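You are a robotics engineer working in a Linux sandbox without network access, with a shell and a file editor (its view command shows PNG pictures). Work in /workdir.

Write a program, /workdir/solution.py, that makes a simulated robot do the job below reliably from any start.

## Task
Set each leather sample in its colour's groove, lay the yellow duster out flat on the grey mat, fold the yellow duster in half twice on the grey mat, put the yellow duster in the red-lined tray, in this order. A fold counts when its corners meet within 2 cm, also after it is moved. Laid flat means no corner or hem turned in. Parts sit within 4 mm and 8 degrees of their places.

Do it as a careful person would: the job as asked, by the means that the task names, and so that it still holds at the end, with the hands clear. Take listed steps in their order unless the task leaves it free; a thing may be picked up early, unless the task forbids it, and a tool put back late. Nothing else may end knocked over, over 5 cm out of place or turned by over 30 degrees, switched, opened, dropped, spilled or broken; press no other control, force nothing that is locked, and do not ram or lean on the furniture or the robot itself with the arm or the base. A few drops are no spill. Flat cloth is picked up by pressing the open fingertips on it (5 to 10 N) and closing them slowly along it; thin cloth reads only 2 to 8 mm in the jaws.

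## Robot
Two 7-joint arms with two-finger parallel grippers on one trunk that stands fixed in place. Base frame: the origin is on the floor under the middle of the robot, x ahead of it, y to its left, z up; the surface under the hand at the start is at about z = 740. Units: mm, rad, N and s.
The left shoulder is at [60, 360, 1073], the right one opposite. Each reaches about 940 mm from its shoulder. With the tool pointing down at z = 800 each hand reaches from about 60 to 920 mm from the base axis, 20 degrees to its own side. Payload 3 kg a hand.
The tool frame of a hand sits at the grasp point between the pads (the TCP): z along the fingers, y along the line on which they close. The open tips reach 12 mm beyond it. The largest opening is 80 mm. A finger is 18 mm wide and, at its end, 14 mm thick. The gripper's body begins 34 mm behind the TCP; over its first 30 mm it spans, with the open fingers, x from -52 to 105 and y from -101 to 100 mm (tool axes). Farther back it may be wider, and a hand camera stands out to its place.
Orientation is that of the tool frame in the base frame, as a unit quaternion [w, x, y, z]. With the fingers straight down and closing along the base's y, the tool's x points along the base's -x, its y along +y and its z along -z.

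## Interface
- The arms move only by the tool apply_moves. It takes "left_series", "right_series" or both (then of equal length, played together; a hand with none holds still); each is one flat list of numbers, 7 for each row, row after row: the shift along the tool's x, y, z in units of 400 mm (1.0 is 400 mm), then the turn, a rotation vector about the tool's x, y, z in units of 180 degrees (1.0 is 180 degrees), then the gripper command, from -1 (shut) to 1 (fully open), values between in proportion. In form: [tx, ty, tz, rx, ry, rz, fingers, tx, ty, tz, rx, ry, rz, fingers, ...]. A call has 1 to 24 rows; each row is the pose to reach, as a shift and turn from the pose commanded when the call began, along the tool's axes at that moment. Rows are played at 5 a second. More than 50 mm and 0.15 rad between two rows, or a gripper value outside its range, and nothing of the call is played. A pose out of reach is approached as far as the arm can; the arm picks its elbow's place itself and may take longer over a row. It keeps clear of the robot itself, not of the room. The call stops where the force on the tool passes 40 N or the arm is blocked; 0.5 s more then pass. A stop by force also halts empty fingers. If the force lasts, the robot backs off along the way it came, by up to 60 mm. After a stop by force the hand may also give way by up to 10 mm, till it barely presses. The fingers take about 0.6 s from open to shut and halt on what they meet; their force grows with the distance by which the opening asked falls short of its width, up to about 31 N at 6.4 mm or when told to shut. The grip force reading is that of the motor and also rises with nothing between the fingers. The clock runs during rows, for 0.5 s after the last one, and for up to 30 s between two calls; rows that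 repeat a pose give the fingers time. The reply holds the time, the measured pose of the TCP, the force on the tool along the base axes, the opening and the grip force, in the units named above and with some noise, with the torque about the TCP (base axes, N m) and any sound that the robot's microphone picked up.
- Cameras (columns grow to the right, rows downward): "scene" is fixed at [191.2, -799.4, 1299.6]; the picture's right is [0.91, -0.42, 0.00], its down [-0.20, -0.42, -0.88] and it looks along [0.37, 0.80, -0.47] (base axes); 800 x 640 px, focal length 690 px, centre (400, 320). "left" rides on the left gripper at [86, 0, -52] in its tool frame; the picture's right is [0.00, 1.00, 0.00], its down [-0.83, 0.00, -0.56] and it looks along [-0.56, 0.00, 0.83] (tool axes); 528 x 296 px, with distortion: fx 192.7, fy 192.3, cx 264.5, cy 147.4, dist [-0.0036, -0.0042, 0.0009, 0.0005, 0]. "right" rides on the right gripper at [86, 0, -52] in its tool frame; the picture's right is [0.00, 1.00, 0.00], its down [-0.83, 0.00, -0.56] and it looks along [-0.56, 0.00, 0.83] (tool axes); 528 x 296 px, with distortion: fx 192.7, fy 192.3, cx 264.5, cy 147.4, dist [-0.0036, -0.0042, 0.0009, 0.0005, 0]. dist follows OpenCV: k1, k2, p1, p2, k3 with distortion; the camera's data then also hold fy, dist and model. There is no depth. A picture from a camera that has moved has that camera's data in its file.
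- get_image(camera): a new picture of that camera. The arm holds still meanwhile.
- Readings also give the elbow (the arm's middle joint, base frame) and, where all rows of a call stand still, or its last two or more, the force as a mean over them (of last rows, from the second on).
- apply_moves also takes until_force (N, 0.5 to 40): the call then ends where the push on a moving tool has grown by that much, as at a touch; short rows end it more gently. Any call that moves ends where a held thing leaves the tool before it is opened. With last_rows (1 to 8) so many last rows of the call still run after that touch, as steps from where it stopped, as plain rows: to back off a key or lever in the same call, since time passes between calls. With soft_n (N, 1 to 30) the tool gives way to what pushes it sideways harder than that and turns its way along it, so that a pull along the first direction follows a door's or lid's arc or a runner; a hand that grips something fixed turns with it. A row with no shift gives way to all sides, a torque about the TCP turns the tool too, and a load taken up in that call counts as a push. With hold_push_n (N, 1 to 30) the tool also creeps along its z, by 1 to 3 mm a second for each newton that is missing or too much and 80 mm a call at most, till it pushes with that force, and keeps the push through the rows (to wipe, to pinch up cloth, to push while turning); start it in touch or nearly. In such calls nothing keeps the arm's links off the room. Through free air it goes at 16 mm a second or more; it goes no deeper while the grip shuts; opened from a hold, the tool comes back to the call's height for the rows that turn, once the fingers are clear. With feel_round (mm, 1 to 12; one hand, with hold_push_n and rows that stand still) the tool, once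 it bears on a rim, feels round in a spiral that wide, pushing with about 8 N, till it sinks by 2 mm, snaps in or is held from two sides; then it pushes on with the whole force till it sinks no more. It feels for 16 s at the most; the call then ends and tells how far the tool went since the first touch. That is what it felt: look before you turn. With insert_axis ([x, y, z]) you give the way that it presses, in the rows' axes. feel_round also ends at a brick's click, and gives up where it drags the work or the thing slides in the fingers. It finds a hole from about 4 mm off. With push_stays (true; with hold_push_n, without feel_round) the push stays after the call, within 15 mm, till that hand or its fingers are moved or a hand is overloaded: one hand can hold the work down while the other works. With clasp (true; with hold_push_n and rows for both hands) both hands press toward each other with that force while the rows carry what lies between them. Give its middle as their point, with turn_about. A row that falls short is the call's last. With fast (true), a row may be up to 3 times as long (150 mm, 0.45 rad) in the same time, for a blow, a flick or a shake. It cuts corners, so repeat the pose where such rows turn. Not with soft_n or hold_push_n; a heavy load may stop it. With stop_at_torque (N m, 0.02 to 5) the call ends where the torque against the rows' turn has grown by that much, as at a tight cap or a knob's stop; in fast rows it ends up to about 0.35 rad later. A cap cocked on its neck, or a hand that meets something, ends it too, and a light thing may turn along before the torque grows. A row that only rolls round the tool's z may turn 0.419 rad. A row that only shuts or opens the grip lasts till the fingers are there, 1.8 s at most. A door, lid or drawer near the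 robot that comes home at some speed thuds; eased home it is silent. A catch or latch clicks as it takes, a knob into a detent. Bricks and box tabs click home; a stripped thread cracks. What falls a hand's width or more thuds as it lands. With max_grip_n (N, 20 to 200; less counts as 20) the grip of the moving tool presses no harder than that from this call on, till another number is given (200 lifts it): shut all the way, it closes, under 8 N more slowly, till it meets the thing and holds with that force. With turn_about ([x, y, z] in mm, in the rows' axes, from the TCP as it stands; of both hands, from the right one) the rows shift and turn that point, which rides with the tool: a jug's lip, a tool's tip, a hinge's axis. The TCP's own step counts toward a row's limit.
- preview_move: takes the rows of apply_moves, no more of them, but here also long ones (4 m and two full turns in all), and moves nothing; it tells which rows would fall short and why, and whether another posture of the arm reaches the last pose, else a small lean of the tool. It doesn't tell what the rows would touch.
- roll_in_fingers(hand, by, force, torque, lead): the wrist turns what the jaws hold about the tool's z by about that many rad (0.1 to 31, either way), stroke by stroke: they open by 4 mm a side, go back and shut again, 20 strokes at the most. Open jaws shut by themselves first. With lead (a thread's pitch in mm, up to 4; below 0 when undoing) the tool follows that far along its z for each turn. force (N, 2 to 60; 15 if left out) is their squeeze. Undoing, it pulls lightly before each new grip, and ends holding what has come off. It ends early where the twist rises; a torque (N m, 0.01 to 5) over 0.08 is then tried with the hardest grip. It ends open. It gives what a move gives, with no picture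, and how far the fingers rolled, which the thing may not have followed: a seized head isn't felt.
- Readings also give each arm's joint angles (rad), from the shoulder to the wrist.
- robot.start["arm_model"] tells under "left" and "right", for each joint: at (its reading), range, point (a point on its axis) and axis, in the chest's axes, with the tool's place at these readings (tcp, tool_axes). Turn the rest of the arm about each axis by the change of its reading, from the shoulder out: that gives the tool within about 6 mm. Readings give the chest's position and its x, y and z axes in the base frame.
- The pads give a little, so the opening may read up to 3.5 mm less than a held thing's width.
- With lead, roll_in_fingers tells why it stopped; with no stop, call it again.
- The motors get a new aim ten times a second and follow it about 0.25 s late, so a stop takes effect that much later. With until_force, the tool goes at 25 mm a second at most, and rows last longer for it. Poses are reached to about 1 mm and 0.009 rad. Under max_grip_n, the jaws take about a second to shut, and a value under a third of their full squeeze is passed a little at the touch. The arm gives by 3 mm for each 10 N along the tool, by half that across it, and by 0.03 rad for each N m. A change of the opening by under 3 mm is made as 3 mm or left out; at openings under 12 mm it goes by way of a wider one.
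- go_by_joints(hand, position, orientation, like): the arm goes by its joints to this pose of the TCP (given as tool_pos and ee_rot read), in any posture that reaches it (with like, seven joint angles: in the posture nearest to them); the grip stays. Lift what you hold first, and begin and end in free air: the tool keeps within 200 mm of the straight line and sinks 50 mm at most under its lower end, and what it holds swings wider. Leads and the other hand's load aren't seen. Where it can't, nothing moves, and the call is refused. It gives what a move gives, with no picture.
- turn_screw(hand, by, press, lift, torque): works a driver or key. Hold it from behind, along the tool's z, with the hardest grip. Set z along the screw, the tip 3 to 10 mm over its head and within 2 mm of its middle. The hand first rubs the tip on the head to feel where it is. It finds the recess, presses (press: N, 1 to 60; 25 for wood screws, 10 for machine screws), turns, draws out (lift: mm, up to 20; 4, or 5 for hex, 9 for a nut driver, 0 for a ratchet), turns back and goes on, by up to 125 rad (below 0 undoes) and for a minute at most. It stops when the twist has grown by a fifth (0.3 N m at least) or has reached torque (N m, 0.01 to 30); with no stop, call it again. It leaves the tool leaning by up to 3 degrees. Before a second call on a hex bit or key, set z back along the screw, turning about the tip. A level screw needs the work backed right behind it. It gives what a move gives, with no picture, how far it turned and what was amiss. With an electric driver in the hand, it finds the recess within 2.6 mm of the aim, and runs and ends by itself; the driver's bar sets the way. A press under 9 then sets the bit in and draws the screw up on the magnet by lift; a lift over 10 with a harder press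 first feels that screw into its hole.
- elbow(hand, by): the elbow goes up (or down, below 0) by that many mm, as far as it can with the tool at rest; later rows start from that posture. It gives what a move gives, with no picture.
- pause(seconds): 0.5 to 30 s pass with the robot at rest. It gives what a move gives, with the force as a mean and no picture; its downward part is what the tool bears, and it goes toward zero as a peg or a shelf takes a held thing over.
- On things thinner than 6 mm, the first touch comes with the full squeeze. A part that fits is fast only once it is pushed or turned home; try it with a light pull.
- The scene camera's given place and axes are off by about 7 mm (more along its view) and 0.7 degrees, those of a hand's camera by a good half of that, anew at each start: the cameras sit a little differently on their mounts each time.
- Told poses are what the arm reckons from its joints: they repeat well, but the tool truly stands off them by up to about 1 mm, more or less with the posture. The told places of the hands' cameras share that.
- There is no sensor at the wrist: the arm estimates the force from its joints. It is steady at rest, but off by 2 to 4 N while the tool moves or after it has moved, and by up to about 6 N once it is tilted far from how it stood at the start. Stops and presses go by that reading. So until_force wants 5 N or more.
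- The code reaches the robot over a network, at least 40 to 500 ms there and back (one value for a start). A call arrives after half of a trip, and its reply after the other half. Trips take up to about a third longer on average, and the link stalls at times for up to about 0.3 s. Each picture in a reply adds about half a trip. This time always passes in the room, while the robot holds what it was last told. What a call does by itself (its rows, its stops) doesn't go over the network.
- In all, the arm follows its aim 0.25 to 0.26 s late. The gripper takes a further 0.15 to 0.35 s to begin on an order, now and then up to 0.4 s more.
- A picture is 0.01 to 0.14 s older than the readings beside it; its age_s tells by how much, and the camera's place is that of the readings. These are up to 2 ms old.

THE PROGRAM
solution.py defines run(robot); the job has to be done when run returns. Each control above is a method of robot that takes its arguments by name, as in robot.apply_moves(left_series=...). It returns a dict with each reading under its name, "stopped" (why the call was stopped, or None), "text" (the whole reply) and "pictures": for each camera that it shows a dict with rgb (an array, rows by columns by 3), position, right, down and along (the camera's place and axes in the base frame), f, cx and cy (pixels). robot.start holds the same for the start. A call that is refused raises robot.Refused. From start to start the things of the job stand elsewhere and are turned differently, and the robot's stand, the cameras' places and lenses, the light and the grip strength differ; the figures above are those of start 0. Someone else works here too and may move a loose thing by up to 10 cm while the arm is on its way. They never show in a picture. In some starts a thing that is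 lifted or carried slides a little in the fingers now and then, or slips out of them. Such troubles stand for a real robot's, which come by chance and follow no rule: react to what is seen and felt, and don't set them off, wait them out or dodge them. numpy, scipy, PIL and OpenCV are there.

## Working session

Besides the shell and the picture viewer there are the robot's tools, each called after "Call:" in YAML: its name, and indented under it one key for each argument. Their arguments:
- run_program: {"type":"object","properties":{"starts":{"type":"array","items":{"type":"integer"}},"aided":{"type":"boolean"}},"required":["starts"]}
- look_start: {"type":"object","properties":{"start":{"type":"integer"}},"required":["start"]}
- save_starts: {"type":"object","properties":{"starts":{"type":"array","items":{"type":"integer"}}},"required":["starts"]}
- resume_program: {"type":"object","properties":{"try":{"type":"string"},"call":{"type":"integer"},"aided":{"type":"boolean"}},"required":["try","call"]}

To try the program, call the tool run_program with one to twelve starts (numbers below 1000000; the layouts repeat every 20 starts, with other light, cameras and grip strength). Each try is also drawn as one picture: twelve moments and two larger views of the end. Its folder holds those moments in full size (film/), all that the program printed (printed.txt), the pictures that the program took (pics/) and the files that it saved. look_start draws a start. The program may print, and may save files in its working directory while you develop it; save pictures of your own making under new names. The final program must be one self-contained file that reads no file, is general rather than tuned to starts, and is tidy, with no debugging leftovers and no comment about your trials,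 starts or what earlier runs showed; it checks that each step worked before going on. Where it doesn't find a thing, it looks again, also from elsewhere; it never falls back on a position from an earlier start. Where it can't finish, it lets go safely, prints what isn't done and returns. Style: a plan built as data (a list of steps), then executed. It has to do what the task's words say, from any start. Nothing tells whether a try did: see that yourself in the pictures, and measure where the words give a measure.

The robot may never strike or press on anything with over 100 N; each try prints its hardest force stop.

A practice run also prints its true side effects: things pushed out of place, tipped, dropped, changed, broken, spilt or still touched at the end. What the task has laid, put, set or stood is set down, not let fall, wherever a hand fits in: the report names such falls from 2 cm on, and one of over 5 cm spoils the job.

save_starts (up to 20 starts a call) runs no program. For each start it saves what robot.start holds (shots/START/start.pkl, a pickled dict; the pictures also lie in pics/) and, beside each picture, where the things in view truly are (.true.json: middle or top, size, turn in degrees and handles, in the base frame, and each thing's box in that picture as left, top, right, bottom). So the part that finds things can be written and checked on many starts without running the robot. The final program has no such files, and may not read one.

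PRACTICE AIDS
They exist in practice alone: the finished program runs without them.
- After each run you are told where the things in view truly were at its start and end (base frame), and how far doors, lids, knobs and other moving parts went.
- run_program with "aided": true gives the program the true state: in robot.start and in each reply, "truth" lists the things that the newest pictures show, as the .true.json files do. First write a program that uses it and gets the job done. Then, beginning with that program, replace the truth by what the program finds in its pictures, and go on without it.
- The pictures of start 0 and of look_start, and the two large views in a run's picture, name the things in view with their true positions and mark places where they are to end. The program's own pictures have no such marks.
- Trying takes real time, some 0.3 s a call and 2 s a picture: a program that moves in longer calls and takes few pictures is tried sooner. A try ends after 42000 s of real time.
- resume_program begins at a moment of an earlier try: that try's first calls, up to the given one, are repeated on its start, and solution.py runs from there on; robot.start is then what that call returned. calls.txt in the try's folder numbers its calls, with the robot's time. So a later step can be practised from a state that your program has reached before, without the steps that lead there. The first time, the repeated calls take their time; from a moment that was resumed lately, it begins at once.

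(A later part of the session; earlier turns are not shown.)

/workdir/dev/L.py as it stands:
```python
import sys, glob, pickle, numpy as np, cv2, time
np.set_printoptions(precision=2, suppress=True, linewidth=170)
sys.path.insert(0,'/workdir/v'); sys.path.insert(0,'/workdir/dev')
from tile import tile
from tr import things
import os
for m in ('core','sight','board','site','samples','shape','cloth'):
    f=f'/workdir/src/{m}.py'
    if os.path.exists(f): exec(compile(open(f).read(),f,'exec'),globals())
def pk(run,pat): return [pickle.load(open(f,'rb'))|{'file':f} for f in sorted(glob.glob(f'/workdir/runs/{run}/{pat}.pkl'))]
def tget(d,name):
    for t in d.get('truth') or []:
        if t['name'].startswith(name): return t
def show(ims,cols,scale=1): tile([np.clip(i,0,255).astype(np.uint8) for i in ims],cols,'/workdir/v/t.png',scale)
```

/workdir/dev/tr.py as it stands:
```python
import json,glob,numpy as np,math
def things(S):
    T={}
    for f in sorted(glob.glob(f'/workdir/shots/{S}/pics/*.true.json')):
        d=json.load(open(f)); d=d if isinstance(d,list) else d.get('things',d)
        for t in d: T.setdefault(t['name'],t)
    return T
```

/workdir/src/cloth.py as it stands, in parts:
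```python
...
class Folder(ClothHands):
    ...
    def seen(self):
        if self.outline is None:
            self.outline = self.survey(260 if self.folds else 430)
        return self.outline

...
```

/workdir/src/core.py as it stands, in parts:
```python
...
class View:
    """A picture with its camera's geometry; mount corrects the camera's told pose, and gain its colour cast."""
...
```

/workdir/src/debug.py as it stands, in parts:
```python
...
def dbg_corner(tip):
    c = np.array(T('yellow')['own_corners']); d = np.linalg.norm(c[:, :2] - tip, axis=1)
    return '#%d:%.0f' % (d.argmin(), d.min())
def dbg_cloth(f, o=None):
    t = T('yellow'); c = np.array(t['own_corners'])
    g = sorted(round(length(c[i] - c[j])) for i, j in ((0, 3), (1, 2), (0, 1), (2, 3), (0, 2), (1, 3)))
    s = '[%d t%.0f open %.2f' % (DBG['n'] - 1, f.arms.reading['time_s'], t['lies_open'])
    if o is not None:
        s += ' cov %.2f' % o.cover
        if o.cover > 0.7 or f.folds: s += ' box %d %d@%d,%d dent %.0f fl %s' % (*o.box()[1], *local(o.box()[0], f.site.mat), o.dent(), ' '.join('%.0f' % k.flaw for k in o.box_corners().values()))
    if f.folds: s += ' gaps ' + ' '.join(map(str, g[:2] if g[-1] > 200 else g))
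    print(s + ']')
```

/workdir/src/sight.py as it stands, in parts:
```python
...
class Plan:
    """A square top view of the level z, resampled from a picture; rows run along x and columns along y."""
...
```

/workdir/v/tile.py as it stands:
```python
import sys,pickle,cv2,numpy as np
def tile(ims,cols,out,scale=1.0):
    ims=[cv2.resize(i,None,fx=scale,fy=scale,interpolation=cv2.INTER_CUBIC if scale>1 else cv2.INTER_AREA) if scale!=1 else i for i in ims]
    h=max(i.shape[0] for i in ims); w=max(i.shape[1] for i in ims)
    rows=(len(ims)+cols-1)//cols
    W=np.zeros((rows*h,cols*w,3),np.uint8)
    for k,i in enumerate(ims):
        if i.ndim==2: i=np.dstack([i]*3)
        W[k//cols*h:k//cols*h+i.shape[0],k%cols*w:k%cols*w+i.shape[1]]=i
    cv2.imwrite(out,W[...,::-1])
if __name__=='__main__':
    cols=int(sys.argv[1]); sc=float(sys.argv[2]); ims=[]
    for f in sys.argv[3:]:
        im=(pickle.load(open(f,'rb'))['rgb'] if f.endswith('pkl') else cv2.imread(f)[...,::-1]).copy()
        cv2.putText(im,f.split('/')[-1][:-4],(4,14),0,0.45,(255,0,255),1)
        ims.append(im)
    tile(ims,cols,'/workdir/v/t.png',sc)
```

Call:
run_program:
  starts: [0,8,4,13]
  aided: true

```text
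start 0: the program ran to its end; ended at 374 s after 165 calls; force stops 0; side effects: none; picture: runs/040_start0/film.png
truly, at the start (base frame, mm): grooved sample board middle [410.0, -253.0, 746.0], turned -92.0 degrees; tan leather sample middle [680.0, -247.0, 745.0], turned -104.0 degrees; black leather sample middle [544.0, -278.0, 745.0], turned -98.0 degrees; red leather sample middle [678.0, -319.0, 745.0], turned 60.0 degrees; teal leather sample middle [543.0, -163.0, 745.0], turned -90.0 degrees; brown studded leather sample middle [561.0, -335.0, 745.0], turned -89.0 degrees; silver glitter leather sample middle [559.0, -234.0, 745.0], turned -80.0 degrees; pink glitter leather sample middle [698.0, -171.0, 746.0], turned 162.0 degrees; yellow duster middle [708.0, 388.0, 757.0], its own corners [[816.0, 420.0, 741.0], [794.0, 338.0, 748.0], [585.0, 387.0, 741.0], [716.0, 471.0, 742.0]], 27% lying open; grey mat top [517.0, 60.0, 742.0], turned 90.0 degrees; cloth tray top [435.0, 366.0, 744.0], turned -92.0 degrees; sample leaflet middle [863.0, -224.0, 873.0], turned -92.0 degrees; red-lined tray middle [435.0, 366.0, 752.0], turned -92.0 degrees; blue-lined tray middle [682.0, -505.0, 750.0], turned -90.0 degrees; folded teal t-shirt middle [473.0, -502.0, 771.0], turned -89.0 degrees
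truly, at the end (base frame, mm): grooved sample board middle [410.0, -253.0, 746.0], turned -92.0 degrees; tan leather sample middle [680.0, -247.0, 745.0], turned -104.0 degrees; black leather sample middle [544.0, -278.0, 745.0], turned -98.0 degrees; red leather sample middle [678.0, -319.0, 745.0], turned 60.0 degrees; teal leather sample middle [543.0, -163.0, 745.0], turned -90.0 degrees; brown studded leather sample middle [561.0, -335.0, 745.0], turned -89.0 degrees; silver glitter leather sample middle [559.0, -234.0, 745.0], turned -80.0 degrees; pink glitter leather sample middle [698.0, -171.0, 746.0], turned 162.0 degrees; yellow duster middle [688.0, 326.0, 759.0], its own corners [[595.0, 326.0, 742.0], [702.0, 287.0, 744.0], [560.0, 336.0, 744.0], [664.0, 297.0, 741.0]], 15% lying open; grey mat top [517.0, 60.0, 742.0], turned 90.0 degrees; cloth tray top [435.0, 366.0, 744.0], turned -92.0 degrees; red-lined tray middle [435.0, 366.0, 752.0], turned -92.0 degrees
left [-0.6 -0.5 -0.6 -0.2  0.1  0.2] 754.1 right [ 1.4 -0.9 -6.2 -0.   0.1  0. ] 754.0 [11 t59 open 0.27 cov 0.25]
tray [-0.7  1.8  1. ] [  0.01 -12.18   0.  ]
flaws {1: 123, -1: 130} z0.9 STOP 73.3 ['go:261', 'pinch:1331', 'open_up:1456', 'spread:1556'] stopped in row 13 (left hand): the held thing left the tool; the commanded pose is now the measured one
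HITCH stopped in row 13 (left hand): the held thing left the tool; the commanded pose is now the measured one
[14 t79 open 0.28 cov 0.25]
flaws {1: 124, -1: 113} z1.1 w3.0 [16 t111 open 0.28 cov 0.26]
A 53 [22. 87.] 17 #1:14 z0.0 w2.2 [17 t140 open 0.41 cov 0.37]
C 88 [52. 65.] 5 323 #3:5 HITCH the duster does not hang from a corner
[18 t149 open 0.42 cov 0.40]
flaws {1: 47, -1: 38} z2.7 w2.6 [20 t178 open 0.25 cov 0.22]
A 69 [23. 70.] 9 #3:7 z6.5 w35.0 HITCH the duster is not where it was laid
[23 t222 open 0.25 cov 0.22]
flaws {1: 111, -1: 104} z3.2 w4.8 [25 t251 open 0.21 cov 0.19]
A 108 [29. 77.] 1 #3:6 STOP 262.3 ['go:261', 'touch:266', 'press:1322', 'pinch:1326'] a move was refused: row 1 steps farther than a row can; nothing moved
HITCH a move was refused: row 1 steps farther than a row can; nothing moved
[26 t274 open 0.21 cov 0.19]
flaws {1: 115, -1: 97} z1.4 w5.3 [28 t310 open 0.18 cov 0.16]
A 119 [22. 64.] 1 #3:14 STOP 320.1 ['go:261', 'touch:266', 'press:1322', 'pinch:1326'] a move was refused: row 1 steps farther than a row can; nothing moved
HITCH a move was refused: row 1 steps farther than a row can; nothing moved
[29 t331 open 0.18 cov 0.16]
flaws {1: 168, -1: 114} z0.7 w5.8 [31 t362 open 0.15 cov 0.13]
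A 130 [17. 38.] 1 #0:34 STOP 372.0 ['go:261', 'touch:266', 'press:1322', 'pinch:1326'] a move was refused: row 1 steps farther than a row can; nothing moved
HITCH a move was refused: row 1 steps farther than a row can; nothing moved
374.2 714

start 8: the program ran to its end; ended at 475 s after 225 calls; force stops 0; side effects: none; picture: runs/040_start8/film.png
truly, at the start (base frame, mm): grooved sample board middle [512.0, -200.0, 748.0], turned 109.0 degrees; tan leather sample middle [776.0, -293.0, 745.0], turned -94.0 degrees; black leather sample middle [656.0, -348.0, 745.0], turned -92.0 degrees; red leather sample middle [795.0, -345.0, 745.0], turned -91.0 degrees; teal leather sample middle [474.0, -371.0, 745.0], turned -101.0 degrees; brown studded leather sample middle [714.0, -391.0, 745.0], turned 93.0 degrees; silver glitter leather sample middle [668.0, -302.0, 745.0], turned -100.0 degrees; pink glitter leather sample middle [775.0, -244.0, 745.0], turned 105.0 degrees; yellow duster middle [827.0, 297.0, 759.0], its own corners [[906.0, 349.0, 741.0], [915.0, 251.0, 748.0], [754.0, 309.0, 743.0], [841.0, 380.0, 741.0]], 26% lying open; grey mat top [617.0, 10.0, 742.0], turned 90.0 degrees; cloth tray top [532.0, 339.0, 744.0], turned -91.0 degrees; pink tin middle [557.0, -755.0, 755.0], turned -90.0 degrees; red-lined tray middle [532.0, 339.0, 752.0], turned -91.0 degrees; folded teal t-shirt middle [573.0, -552.0, 771.0], turned -89.0 degrees; folded teal t-shirt middle [576.0, -548.0, 750.0], turned -91.0 degrees
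truly, at the end (base frame, mm): grooved sample board middle [512.0, -200.0, 748.0], turned 109.0 degrees; tan leather sample middle [776.0, -293.0, 745.0], turned -94.0 degrees; black leather sample middle [656.0, -348.0, 745.0], turned -92.0 degrees; red leather sample middle [795.0, -345.0, 745.0], turned -91.0 degrees; teal leather sample middle [474.0, -371.0, 745.0], turned -101.0 degrees; brown studded leather sample middle [714.0, -391.0, 745.0], turned 93.0 degrees; silver glitter leather sample middle [668.0, -302.0, 745.0], turned -100.0 degrees; pink glitter leather sample middle [775.0, -244.0, 745.0], turned 105.0 degrees; yellow duster middle [808.0, 281.0, 758.0], its own corners [[744.0, 291.0, 770.0], [782.0, 294.0, 743.0], [704.0, 208.0, 741.0], [802.0, 283.0, 751.0]], 16% lying open; grey mat top [617.0, 10.0, 742.0], turned 90.0 degrees; cloth tray top [532.0, 339.0, 744.0], turned -91.0 degrees; red-lined tray middle [532.0, 339.0, 752.0], turned -91.0 degrees
left [ -4.8  -4.1 -11.4   0.3  -0.   -0.3] 754.4 right [0.7 0.8 5.9 0.1 0.4 0.4] 754.8 [11 t60 open 0.26 cov 0.22]
tray [-2.9 -0.7  0. ] [-0.11 40.    0.  ]
flaws {1: 116, -1: 122} z3.7 w4.2 [15 t96 open 0.32 cov 0.29]
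A 70 [ 46. 210.] 5 #2:1 z28.9 w27.0 HITCH the duster is not where it was laid
[18 t139 open 0.32 cov 0.29]
flaws {1: 81, -1: 117} z2.7 w3.4 [20 t176 open 0.27 cov 0.24]
A 80 [ 52. 106.] 3 #2:1 z48.0 w26.8 HITCH the duster is not where it was laid
[23 t218 open 0.27 cov 0.24]
flaws {1: 139, -1: 124} z2.7 w4.0 [25 t250 open 0.26 cov 0.24]
A 36 [78. 95.] 0 #2:2 z43.6 w35.8 HITCH the duster is not where it was laid
[28 t293 open 0.26 cov 0.24]
flaws {1: 82, -1: 136} z5.5 w6.8 [30 t324 open 0.19 cov 0.16]
A 72 [64. 22.] 11 #2:42 z42.7 w0.0 HITCH the fingers did not catch the cloth
[31 t355 open 0.19 cov 0.16]
flaws {1: 122, -1: 131} z3.0 w5.0 [33 t387 open 0.18 cov 0.15]
A 73 [46. 77.] 3 #2:0 z45.9 w36.0 HITCH the duster is not where it was laid
[36 t430 open 0.18 cov 0.15]
flaws {1: 126, -1: 147} z0.9 w5.0 [38 t462 open 0.16 cov 0.14]
A 65 [46. 70.] 4 #2:2 STOP 472.3 ['go:261', 'touch:266', 'press:1322', 'pinch:1326'] a move was refused: row 1 steps farther than a row can; nothing moved
HITCH a move was refused: row 1 steps farther than a row can; nothing moved
475.2 763

start 4: the program ran to its end; ended at 491 s after 189 calls; force stops 0; side effects: none; picture: runs/040_start4/film.png
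truly, at the start (base frame, mm): grooved sample board middle [403.0, -454.0, 746.0], turned -87.0 degrees; tan leather sample middle [704.0, -443.0, 745.0], turned -90.0 degrees; black leather sample middle [551.0, -465.0, 745.0], turned -84.0 degrees; red leather sample middle [651.0, -532.0, 745.0], turned -103.0 degrees; teal leather sample middle [554.0, -370.0, 745.0], turned 71.0 degrees; brown studded leather sample middle [546.0, -520.0, 745.0], turned -117.0 degrees; silver glitter leather sample middle [545.0, -428.0, 745.0], turned -90.0 degrees; pink glitter leather sample middle [699.0, -375.0, 745.0], turned -87.0 degrees; yellow duster middle [703.0, 198.0, 756.0], its own corners [[764.0, 268.0, 741.0], [796.0, 193.0, 741.0], [627.0, 170.0, 741.0], [678.0, 280.0, 741.0]], 26% lying open; grey mat top [517.0, -140.0, 742.0], turned 90.0 degrees; cloth tray top [435.0, 183.0, 744.0], turned -90.0 degrees; red-lined tray middle [435.0, 183.0, 752.0], turned -90.0 degrees; folded teal t-shirt middle [473.0, -702.0, 771.0], turned -89.0 degrees; folded teal t-shirt middle [476.0, -698.0, 750.0], turned -91.0 degrees
truly, at the end (base frame, mm): grooved sample board middle [403.0, -454.0, 746.0], turned -87.0 degrees; tan leather sample middle [704.0, -443.0, 745.0], turned -90.0 degrees; black leather sample middle [551.0, -465.0, 745.0], turned -84.0 degrees; red leather sample middle [651.0, -532.0, 745.0], turned -103.0 degrees; teal leather sample middle [554.0, -370.0, 745.0], turned 71.0 degrees; brown studded leather sample middle [546.0, -520.0, 745.0], turned -117.0 degrees; silver glitter leather sample middle [545.0, -428.0, 745.0], turned -90.0 degrees; pink glitter leather sample middle [699.0, -375.0, 745.0], turned -87.0 degrees; yellow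 duster middle [530.0, -109.0, 744.0], its own corners [[394.0, -246.0, 743.0], [380.0, 20.0, 743.0], [668.0, 46.0, 750.0], [675.0, -211.0, 744.0]], 91% lying open; grey mat top [517.0, -140.0, 742.0], turned 90.0 degrees; cloth tray top [435.0, 183.0, 744.0], turned -90.0 degrees; red-lined tray middle [435.0, 183.0, 752.0], turned -90.0 degrees; sample leaflet middle [870.0, -458.0, 873.0], turned -90.0 degrees
left [ 2.4  0.8 -5.1  0.2  0.5  0.4] 754.1 right [-0.3 -1.5  7.4 -0.1  0.2 -0.2] 754.5 [11 t55 open 0.26 cov 0.23]
tray [-3.9 -0.9 -1. ] [-0.05 27.98  0.  ]
flaws {1: 123, -1: 136} z1.0 w3.5 [15 t97 open 0.33 cov 0.31]
A 52 [229. 100.] 6 #1:6 z0.0 w1.8 [16 t128 open 0.40 cov 0.38]
C 87 [59. 65.] 6 323 #3:6 HITCH the duster does not hang from a corner
[17 t137 open 0.41 cov 0.40]
flaws {1: 178, -1: 80} z2.9 w2.5 [19 t167 open 0.29 cov 0.26]
A 94 [41. 77.] 3 #3:3 z2.0 w0.0 HITCH the fingers did not catch the cloth
[20 t190 open 0.28 cov 0.26]
flaws {1: 96, -1: 116} z2.4 w6.2 [22 t220 open 0.21 cov 0.19]
A 80 [28. 17.] 12 #3:22 z-0.1 w1.9 [23 t250 open 0.42 cov 0.39]
C 122 [142.  35.] 8 336 #1:47 z2.3 w2.5 [24 t280 open 0.67 cov 0.66]
D 90 [249. 276.] 2 256 #2:2 z1.7 w2.2 [25 t312 open 0.77 cov 0.75 box 293 261@12,36 dent 20 fl 3 5 18 7]
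flaws {1: 26, -1: 65} z1.6 w1.9 z1.4 w2.8 again 1 230 untwist [-1.424, -0.735, 0.976, 2.667, 0.693, 1.063, -0.976] [-0.435, -0.429, -0.009, 2.714, 0.002, 0.859, -0.442] None
[26 t353 open 0.86 cov 0.85 box 296 270@9,24 dent 7 fl 2 5 3 1]
slide -1 46 [27 t374 open 0.89 cov 0.87 box 296 278@-26,18 dent 10 fl 2 5 5 3]
flaws {1: 17, -1: 16} z1.3 w2.3 z1.6 w2.8 again -1 242 [28 t413 open 0.90 cov 0.87 box 295 280@-31,29 dent 9 fl 1 7 0 4]
slide 1 65 [29 t434 open 0.90 cov 0.88 box 297 278@19,20 dent 6 fl 2 6 3 7]
flaws {1: 21, -1: 15} z1.6 w2.3 z1.9 w2.6 again -1 241 [30 t475 open 0.88 cov 0.86 box 285 282@-36,37 dent 10 fl 2 6 1 2]
slide 1 65 490.4 853

start 13: the program ran to its end; ended at 535 s after 220 calls; force stops 0; side effects: none; picture: runs/040_start13/film.png
truly, at the start (base frame, mm): grooved sample board middle [350.0, -280.0, 748.0], turned 75.0 degrees; tan leather sample middle [614.0, -340.0, 745.0], turned -93.0 degrees; black leather sample middle [512.0, -381.0, 745.0], turned -87.0 degrees; red leather sample middle [638.0, -387.0, 745.0], turned -76.0 degrees; teal leather sample middle [519.0, -248.0, 747.0], turned 5.0 degrees; brown studded leather sample middle [637.0, -441.0, 745.0], turned -74.0 degrees; silver glitter leather sample middle [499.0, -322.0, 745.0], turned -89.0 degrees; pink glitter leather sample middle [606.0, -272.0, 745.0], turned 128.0 degrees; yellow duster middle [657.0, 306.0, 757.0], its own corners [[749.0, 354.0, 741.0], [752.0, 270.0, 741.0], [562.0, 304.0, 742.0], [643.0, 391.0, 741.0]], 26% lying open; grey mat top [467.0, -40.0, 742.0], turned 90.0 degrees; cloth tray top [369.0, 273.0, 744.0], turned -94.0 degrees; sample leaflet middle [813.0, -261.0, 873.0], turned -88.0 degrees; red-lined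 tray middle [369.0, 273.0, 752.0], turned -94.0 degrees; folded teal t-shirt middle [423.0, -602.0, 771.0], turned -89.0 degrees
truly, at the end (base frame, mm): grooved sample board middle [350.0, -280.0, 748.0], turned 75.0 degrees; tan leather sample middle [614.0, -340.0, 745.0], turned -93.0 degrees; black leather sample middle [512.0, -381.0, 745.0], turned -87.0 degrees; red leather sample middle [638.0, -387.0, 745.0], turned -76.0 degrees; teal leather sample middle [519.0, -248.0, 747.0], turned 5.0 degrees; brown studded leather sample middle [637.0, -441.0, 745.0], turned -74.0 degrees; silver glitter leather sample middle [499.0, -322.0, 745.0], turned -89.0 degrees; pink glitter leather sample middle [606.0, -272.0, 745.0], turned 128.0 degrees; yellow duster middle [486.0, -9.0, 746.0], its own corners [[380.0, -25.0, 750.0], [626.0, -122.0, 750.0], [622.0, 121.0, 753.0], [342.0, 126.0, 743.0]], 76% lying open; grey mat top [467.0, -40.0, 742.0], turned 90.0 degrees; cloth tray top [369.0, 273.0, 744.0], turned -94.0 degrees; folded teal t-shirt middle [423.0, -602.0, 771.0], turned -89.0 degrees; folded teal t-shirt middle [426.0, -598.0, 750.0], turned -91.0 degrees; blue-lined tray middle [632.0, -605.0, 750.0], turned -90.0 degrees; pink tin middle [407.0, -805.0, 755.0], turned -90.0 degrees
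left [ 4.3 -0.4  3.2  0.2 -0.1  0.2] 754.2 right [-0.6  3.6  0.6  0.2  0.1  0.3] 754.4 [11 t54 open 0.26 cov 0.23]
tray [-1.4 -0.5  1. ] [-0.   29.09  0.  ]
flaws {1: 109, -1: 105} z1.2 w3.1 [15 t88 open 0.37 cov 0.35]
A 56 [11. 86.] 12 #1:15 z-0.1 w2.0 [16 t118 open 0.38 cov 0.34]
C 80 [75. 53.] 7 326 #3:6 HITCH the duster does not hang from a corner
[17 t127 open 0.39 cov 0.37]
flaws {1: 45, -1: 37} z2.2 w3.1 [19 t155 open 0.27 cov 0.25]
A 52 [17. 29.] 14 #0:24 z0.9 w1.6 [20 t183 open 0.26 cov 0.24]
C 57 [ 35. 104.] 20 298 #3:41 HITCH the duster does not hang from a corner
[21 t192 open 0.27 cov 0.25]
flaws {1: 49, -1: 102} z3.6 w7.4 [22 t220 open 0.35 cov 0.32]
A 33 [ 53. 156.] 0 #2:3 z0.0 w9.0 [23 t248 open 0.53 cov 0.49]
C 83 [109. 135.] 5 363 #0:5 z0.9 w2.3 [24 t275 open 0.47 cov 0.45]
D 97 [128. 226.] 3 224 #3:1 HITCH no second corner has come free
[25 t284 open 0.49 cov 0.46]
flaws {1: 42, -1: 16} z2.0 w7.0 [27 t311 open 0.21 cov 0.20]
A 129 [59. 17.] 1 #1:24 z4.0 w2.7 [28 t338 open 0.31 cov 0.25]
C 123 [11. 75.] 2 273 #3:11 HITCH the duster does not hang from a corner
[29 t346 open 0.33 cov 0.31]
flaws {1: 11, -1: 19} z2.2 w3.1 [31 t378 open 0.22 cov 0.20]
A 122 [58. 35.] 1 #1:47 z2.0 w2.3 [32 t406 open 0.37 cov 0.31]
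C 72 [44. 82.] 7 305 #3:12 HITCH the duster does not hang from a corner
[33 t414 open 0.38 cov 0.37]
flaws {1: 24, -1: 11} z1.9 w3.9 [35 t441 open 0.24 cov 0.22]
A 93 [52. 64.] 7 #1:7 z1.1 w8.6 [36 t471 open 0.59 cov 0.56]
C 94 [146. 172.] 7 377 #3:6 z1.1 w2.3 [37 t503 open 0.59 cov 0.58]
D 86 [248. 271.] 4 254 #2:6 z1.3 w9.8 untwist [-1.302, -0.852, 0.981, 2.707, 0.763, 1.134, -0.902] [-0.314, -0.497, -0.002, 2.763, 0.007, 0.876, -0.311] None
[38 t535 open 0.76 cov 0.75 box 303 257@16,38 dent 5 fl 2 9 9 5]
534.9 1097
```

```bash
cd /workdir/dev; cat > pv.py <<'E'
# usage: pv.py cols RUN:n,n,n ... -> top views with the outline and true corners
from L import *
ims=[]
cols=int(sys.argv[1]); size=float(os.environ.get('S',640)); px=int(os.environ.get('P',320))
for a in sys.argv[2:]:
    run,ns=a.split(':')
    for n in ns.split(','):
        d=pk(run,'%03d_*'%int(n))[0]; v=View(d,d['mount'],d['gain']); t=tget(d,'yellow'); c=np.array(t['own_corners'])
        mid=c[:,:2].mean(0); pl=Plan(v,mid,size,744,size/px); im=np.clip(pl.rgb*pl.seen[...,None],0,255).astype(np.uint8)[::-1,::-1].copy()
        P=lambda p:(int(px-1-(p[1]-pl.origin[1])/pl.scale),int(px-1-(p[0]-pl.origin[0])/pl.scale))
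        for i,q in enumerate(c): cv2.circle(im,P(q),3,(255,0,0),-1); cv2.putText(im,str(i),(P(q)[0]+4,P(q)[1]-3),0,0.45,(0,255,255),1)
        cv2.putText(im,'%s:%s %.2f'%(run.split('start')[1],n,t['lies_open']),(4,14),0,0.5,(255,60,255),1)
        ims.append(im)
show(ims,cols)
E
python3 pv.py 5 040_start0:16,17,20,25,28 040_start4:15,16,23,24,25 040_start13:15,16,23,24,25 040_start4:26,27,29 040_start13:37,38
```

```text
(no output)
```

View /workdir/v/t.png

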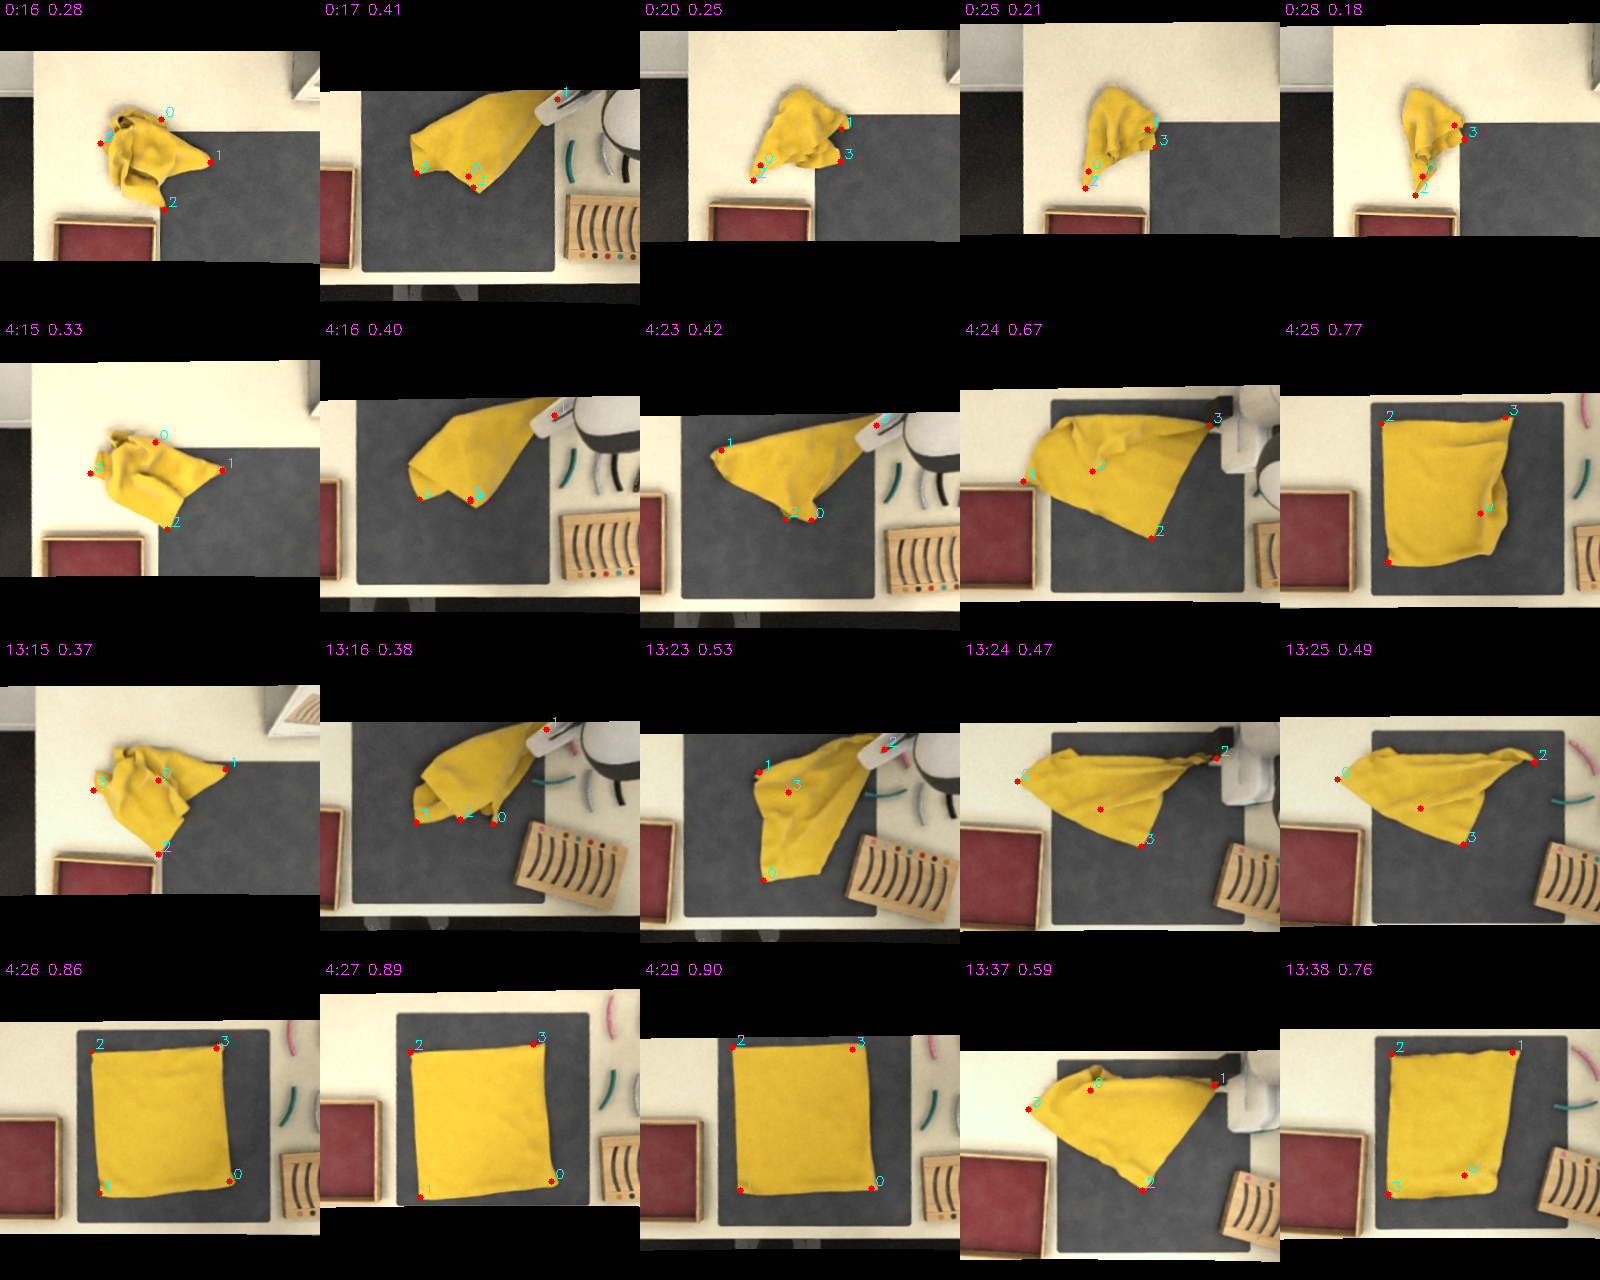

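```bash
cd /workdir/src; wc -l *.py; cat core.py
```

```text
  251 board.py
  371 cloth.py
  269 core.py
   67 debug.py
  345 samples.py
  126 shape.py
  178 sight.py
   93 site.py
    1 state.py
   29 x1.py
   13 x2.py
   12 x3.py
   17 x4.py
   17 x5.py
 1789 total
"""Sets the leather samples in their grooves, then spreads, folds and puts away the duster.

Lengths are in mm and angles in degrees, in the robot's base frame, unless a comment says otherwise.
"""
import math
from collections import namedtuple

import cv2
import numpy as np
from scipy import ndimage, optimize
from scipy.spatial.transform import Rotation

SIDES = ("left", "right")
TIP = 12.3                                  # the fingertips reach this far beyond the TCP
CAMERA_AT = np.array([86.5, 0.0, -52.0])    # a hand camera's place in the tool frame
FINGERS_DOWN = np.diag([-1.0, 1.0, -1.0])
SHOULDERS = {"left": (60.0, 360.0, 1073.0), "right": (60.0, -360.0, 1073.0)}
LOWEST_YAW = {"left": -225.0, "right": -135.0}


class Hitch(Exception):
    """A move or a check has failed; the step may be attempted again."""


# ---------------------------------------------------------------- geometry

def vec(*parts):
    return np.array(parts, float)


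def unit(v):
    return np.asarray(v, float) / np.linalg.norm(v)


def length(v):
    return float(np.linalg.norm(v))


def at(point, z):
    return vec(point[0], point[1], z)


def heading(angle):
    return vec(math.cos(math.radians(angle)), math.sin(math.radians(angle)))


def bearing(v):
    return math.degrees(math.atan2(v[1], v[0]))


def leftward(v):
    return vec(-v[1], v[0])


def wrap(angle, period=360.0):
    return (angle + period / 2) % period - period / 2


def placed(points, pose):
    """Points of a thing's own frame in the outer frame, given its pose (x, y, yaw)."""
    points = np.array(points, float)
    ahead = heading(pose[2])
    points[..., :2] = points[..., :1] * ahead + points[..., 1:2] * leftward(ahead) + pose[:2]
    return points


def local(points, pose):
    """Points of the outer frame in the frame of a thing with the pose (x, y, yaw)."""
    ahead = heading(pose[2])
    return (np.asarray(points, float)[..., :2] - pose[:2]) @ np.array([ahead, leftward(ahead)]).T


def attitude(turn):
    """The tool's axes for (yaw, pitch, roll); at zero the fingers point down and the camera is on the robot's side."""
    return Rotation.from_euler("ZYX", turn, degrees=True).as_matrix() @ FINGERS_DOWN


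def turn_of(axes, yaw):
    """The (yaw, pitch, roll) of the tool's axes, with the yaw nearest to the given one."""
    turn = Rotation.from_matrix(axes @ FINGERS_DOWN).as_euler("ZYX", degrees=True)
    turn[0] = yaw + wrap(turn[0] - yaw)
    return turn


def leaning(turn, direction, angle):
    """The turn of a hand that leans by the angle, with its wrist toward the level direction."""
    lean = Rotation.from_rotvec(angle * at(leftward(direction), 0), degrees=True).as_matrix()
    return turn_of(lean @ attitude(turn), turn[0])


def yaw_facing(side, direction):
    """The yaw, within the arm's range, at which the hand's camera looks along the direction."""
    return (bearing(direction) - LOWEST_YAW[side]) % 360 + LOWEST_YAW[side]


To = namedtuple("To", "pos turn grip", defaults=(None, None, None))


def vantage(target, distance, yaw, pitch=23.0, grip=None):
    """The hand's pose that has the target in the middle of the free part of its camera's picture."""
    axes = attitude((yaw, pitch, 0.0))
    sight = axes @ vec(-math.sin(math.radians(23)), 0.0, math.cos(math.radians(23)))
    return To(target - distance * sight - axes @ CAMERA_AT, (yaw, pitch, 0.0), grip)


def within_reach(side, pose):
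    wrist = pose.pos - 210 * attitude(pose.turn)[:, 2]
    return length(wrist - SHOULDERS[side]) < 790


# ---------------------------------------------------------------- cameras

class View:
    """A picture with its camera's geometry; mount corrects the camera's told pose, and gain its colour cast."""

    FINGER_ROW = 200

    def __init__(self, picture, mount, gain):
        self.picture, self.gain = picture, gain
        self.rgb = np.asarray(picture["rgb"])
        u, _, vt = np.linalg.svd(np.array([picture["right"], picture["down"], picture["along"]], float))
        told = u @ vt
        self.axes = Rotation.from_rotvec(mount[3:], degrees=True).as_matrix() @ told
        self.eye = np.array(picture["position"], float) + mount[:3] @ told
        self.focal = vec(picture["f"], picture.get("fy", picture["f"]))
        self.middle = vec(picture["cx"], picture["cy"])
        self.dist = np.array(picture.get("dist", np.zeros(5)), float)

    def project(self, points):
        seen = (np.asarray(points, float) - self.eye) @ self.axes.T
        depth = np.maximum(seen[..., 2], 1e-3)
        x, y = seen[..., 0] / depth, seen[..., 1] / depth
        k1, k2, p1, p2, k3 = self.dist
        r2 = np.minimum(x * x + y * y, 3.0)
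        gain = 1 + r2 * (k1 + r2 * (k2 + r2 * k3))
        bent = np.stack([x * gain + 2 * p1 * x * y + p2 * (r2 + 2 * x * x),
                         y * gain + 2 * p2 * x * y + p1 * (r2 + 2 * y * y)], -1)
        return bent * self.focal + self.middle

    def on_level(self, pixels, z):
        """Where the rays through the pixels meet the level z."""
        matrix = np.array([[self.focal[0], 0, self.middle[0]], [0, self.focal[1], self.middle[1]], [0, 0, 1]])
        flat = cv2.undistortPoints(np.asarray(pixels, float).reshape(-1, 1, 2), matrix, self.dist).reshape(-1, 2)
        rays = np.c_[flat, np.ones(len(flat))] @ self.axes
        return self.eye + rays * (z - self.eye[2]) / rays[:, 2:]

    def shows(self, pixels):
        """Which pixels lie in the picture and clear of the hand's own fingers."""
        rows, columns = self.rgb.shape[:2]
        u, v = pixels[..., 0], pixels[..., 1]
        return (u > 2) & (u < columns - 3) & (v > 2) & (v < self.FINGER_ROW)

    def colours(self, pixels):
        """The picture's colours at an array (rows, columns, 2) of pixels."""
        grid = pixels.astype(np.float32)
        return cv2.remap(self.rgb * np.float32(self.gain), grid[..., 0], grid[..., 1], cv2.INTER_LINEAR,
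                         borderMode=cv2.BORDER_REPLICATE)

    def white(self):
        """The lightness of the table, on the scale of tones()."""
        return float(np.log(np.percentile(self.rgb[:self.FINGER_ROW:2, ::2].mean(-1), 90) + 8))


# ---------------------------------------------------------------- arms

class Arms:
    """Plays waypoints on one or both arms and keeps their latest readings."""

    def __init__(self, robot):
        self.robot = robot
        self.reading = robot.start
        self.grip = {side: self.width(side) if self.width(side) > 12 else 0.0 for side in SIDES}
        self.mount = {side: np.zeros(6) for side in SIDES}
        self.gain = {side: np.ones(3) for side in SIDES}
        self.yaw = {side: 0.0 for side in SIDES}
        for side in SIDES:
            self.yaw[side] = yaw_facing(side, heading(self.turn(side)[0]))

    def pos(self, side):
        return np.array(self.reading[side + "_tool_pos"], float)

    def axes(self, side):
        w, x, y, z = self.reading[side + "_ee_rot"]
        return Rotation.from_quat([x, y, z, w]).as_matrix()

    def turn(self, side):
        return turn_of(self.axes(side), self.yaw[side])

    def width(self, side):
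        return self.reading[side + "_gripper_width"]

    def look(self, side):
        return View(self.robot.get_image(camera=side)["pictures"][side], self.mount[side], self.gain[side])

    def wait(self, seconds=0.5):
        self.reading = self.robot.pause(seconds=seconds)

    def untwist(self, side, limit=0.7):
        """Brings the elbow back over the arm if it has wandered; the hand must be well clear of things."""
        joints = self.reading[side + "_joint angles"]
        if abs(joints[2]) > limit:
            offset = (self.pos(side) - SHOULDERS[side])[:2]
            swing = math.radians(bearing(offset))
            upright = [swing, (length(offset) - 450) / 350, 0, joints[3], 0, 1.0, swing - math.radians(self.yaw[side])]
            try:
                self.reading = self.robot.go_by_joints(hand=side, position=self.reading[side + "_tool_pos"],
                                                       orientation=self.reading[side + "_ee_rot"], like=upright)
            except self.robot.Refused:
                self.reading = self.robot.elbow(hand=side, by=200)
            print('untwist', joints, self.reading[side + "_joint angles"], self.reading['stopped'])  #DBG

    def _states(self, ways, step):
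        """Cuts the waypoints into rows of (x, y, z, yaw, pitch, roll, grip), equally many for each hand."""
        now = {side: np.r_[self.pos(side), self.turn(side), self.grip[side]] for side in ways}
        states = {side: [] for side in ways}
        for i in range(max(map(len, ways.values()))):
            aims, count = {}, 0
            for side, way in ways.items():
                aims[side] = aim = now[side].copy()
                for part, value in zip((slice(0, 3), slice(3, 6), slice(6, 7)), way[min(i, len(way) - 1)]):
                    if value is not None:
                        aim[part] = value
                change = aim - now[side]
                count = max(count, length(change[:3]) / step, length(change[3:6]) / 7.5, change.any())
            for side in ways:
                states[side] += list(np.linspace(now[side], aims[side], math.ceil(count) + 1)[1:])
            now = aims
        return states

    def _series(self, side, states):
        origin, axes = self.pos(side), self.axes(side)
        series = []
        for state in states:
            series += list((state[:3] - origin) @ axes / 400)
            series += list(Rotation.from_matrix(axes.T @ attitude(state[3:6])).as_rotvec() / math.pi)
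            series.append(np.clip(state[6] / 40 - 1, -1, 1))
        return [float(number) for number in series]

    def move(self, ways, step=40.0, **options):
        """Plays {side: [To, ...]}. Tells whether a touch that was asked for ended it; any other stop is a Hitch."""
        states = self._states(ways, step)
        count = max(map(len, states.values()))
        for rows in np.array_split(range(count), math.ceil(count / 22)) if count else ():
            part = {side: [states[side][row] for row in rows] for side in ways}
            series = {side + "_series": self._series(side, part[side]) for side in ways}
            try:
                self.reading = self.robot.apply_moves(**series, **options)
            except self.robot.Refused as refusal:
                raise Hitch(f"a move was refused: {refusal}") from refusal
            stopped = self.reading["stopped"]
            for side in ways:
                self.yaw[side] = part[side][-1][3]
                self.grip[side] = self.width(side) if stopped and self.width(side) > 12 else part[side][-1][6]
            if stopped and "as much as was asked" in stopped:
                return True
            if stopped:
                raise Hitch(stopped)
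        return False

    def go(self, side, *way, **options):
        return self.move({side: way}, **options)

    def touch(self, side, spot, turn, lowest, highest):
        """Lowers the TCP over the spot till the hand feels a touch below highest, or reaches lowest."""
        for _ in range(4):
            self.go(side, To(at(spot, lowest), turn), step=2.0, until_force=5)
            if self.pos(side)[2] < highest:
                break
        return self.pos(side)
```

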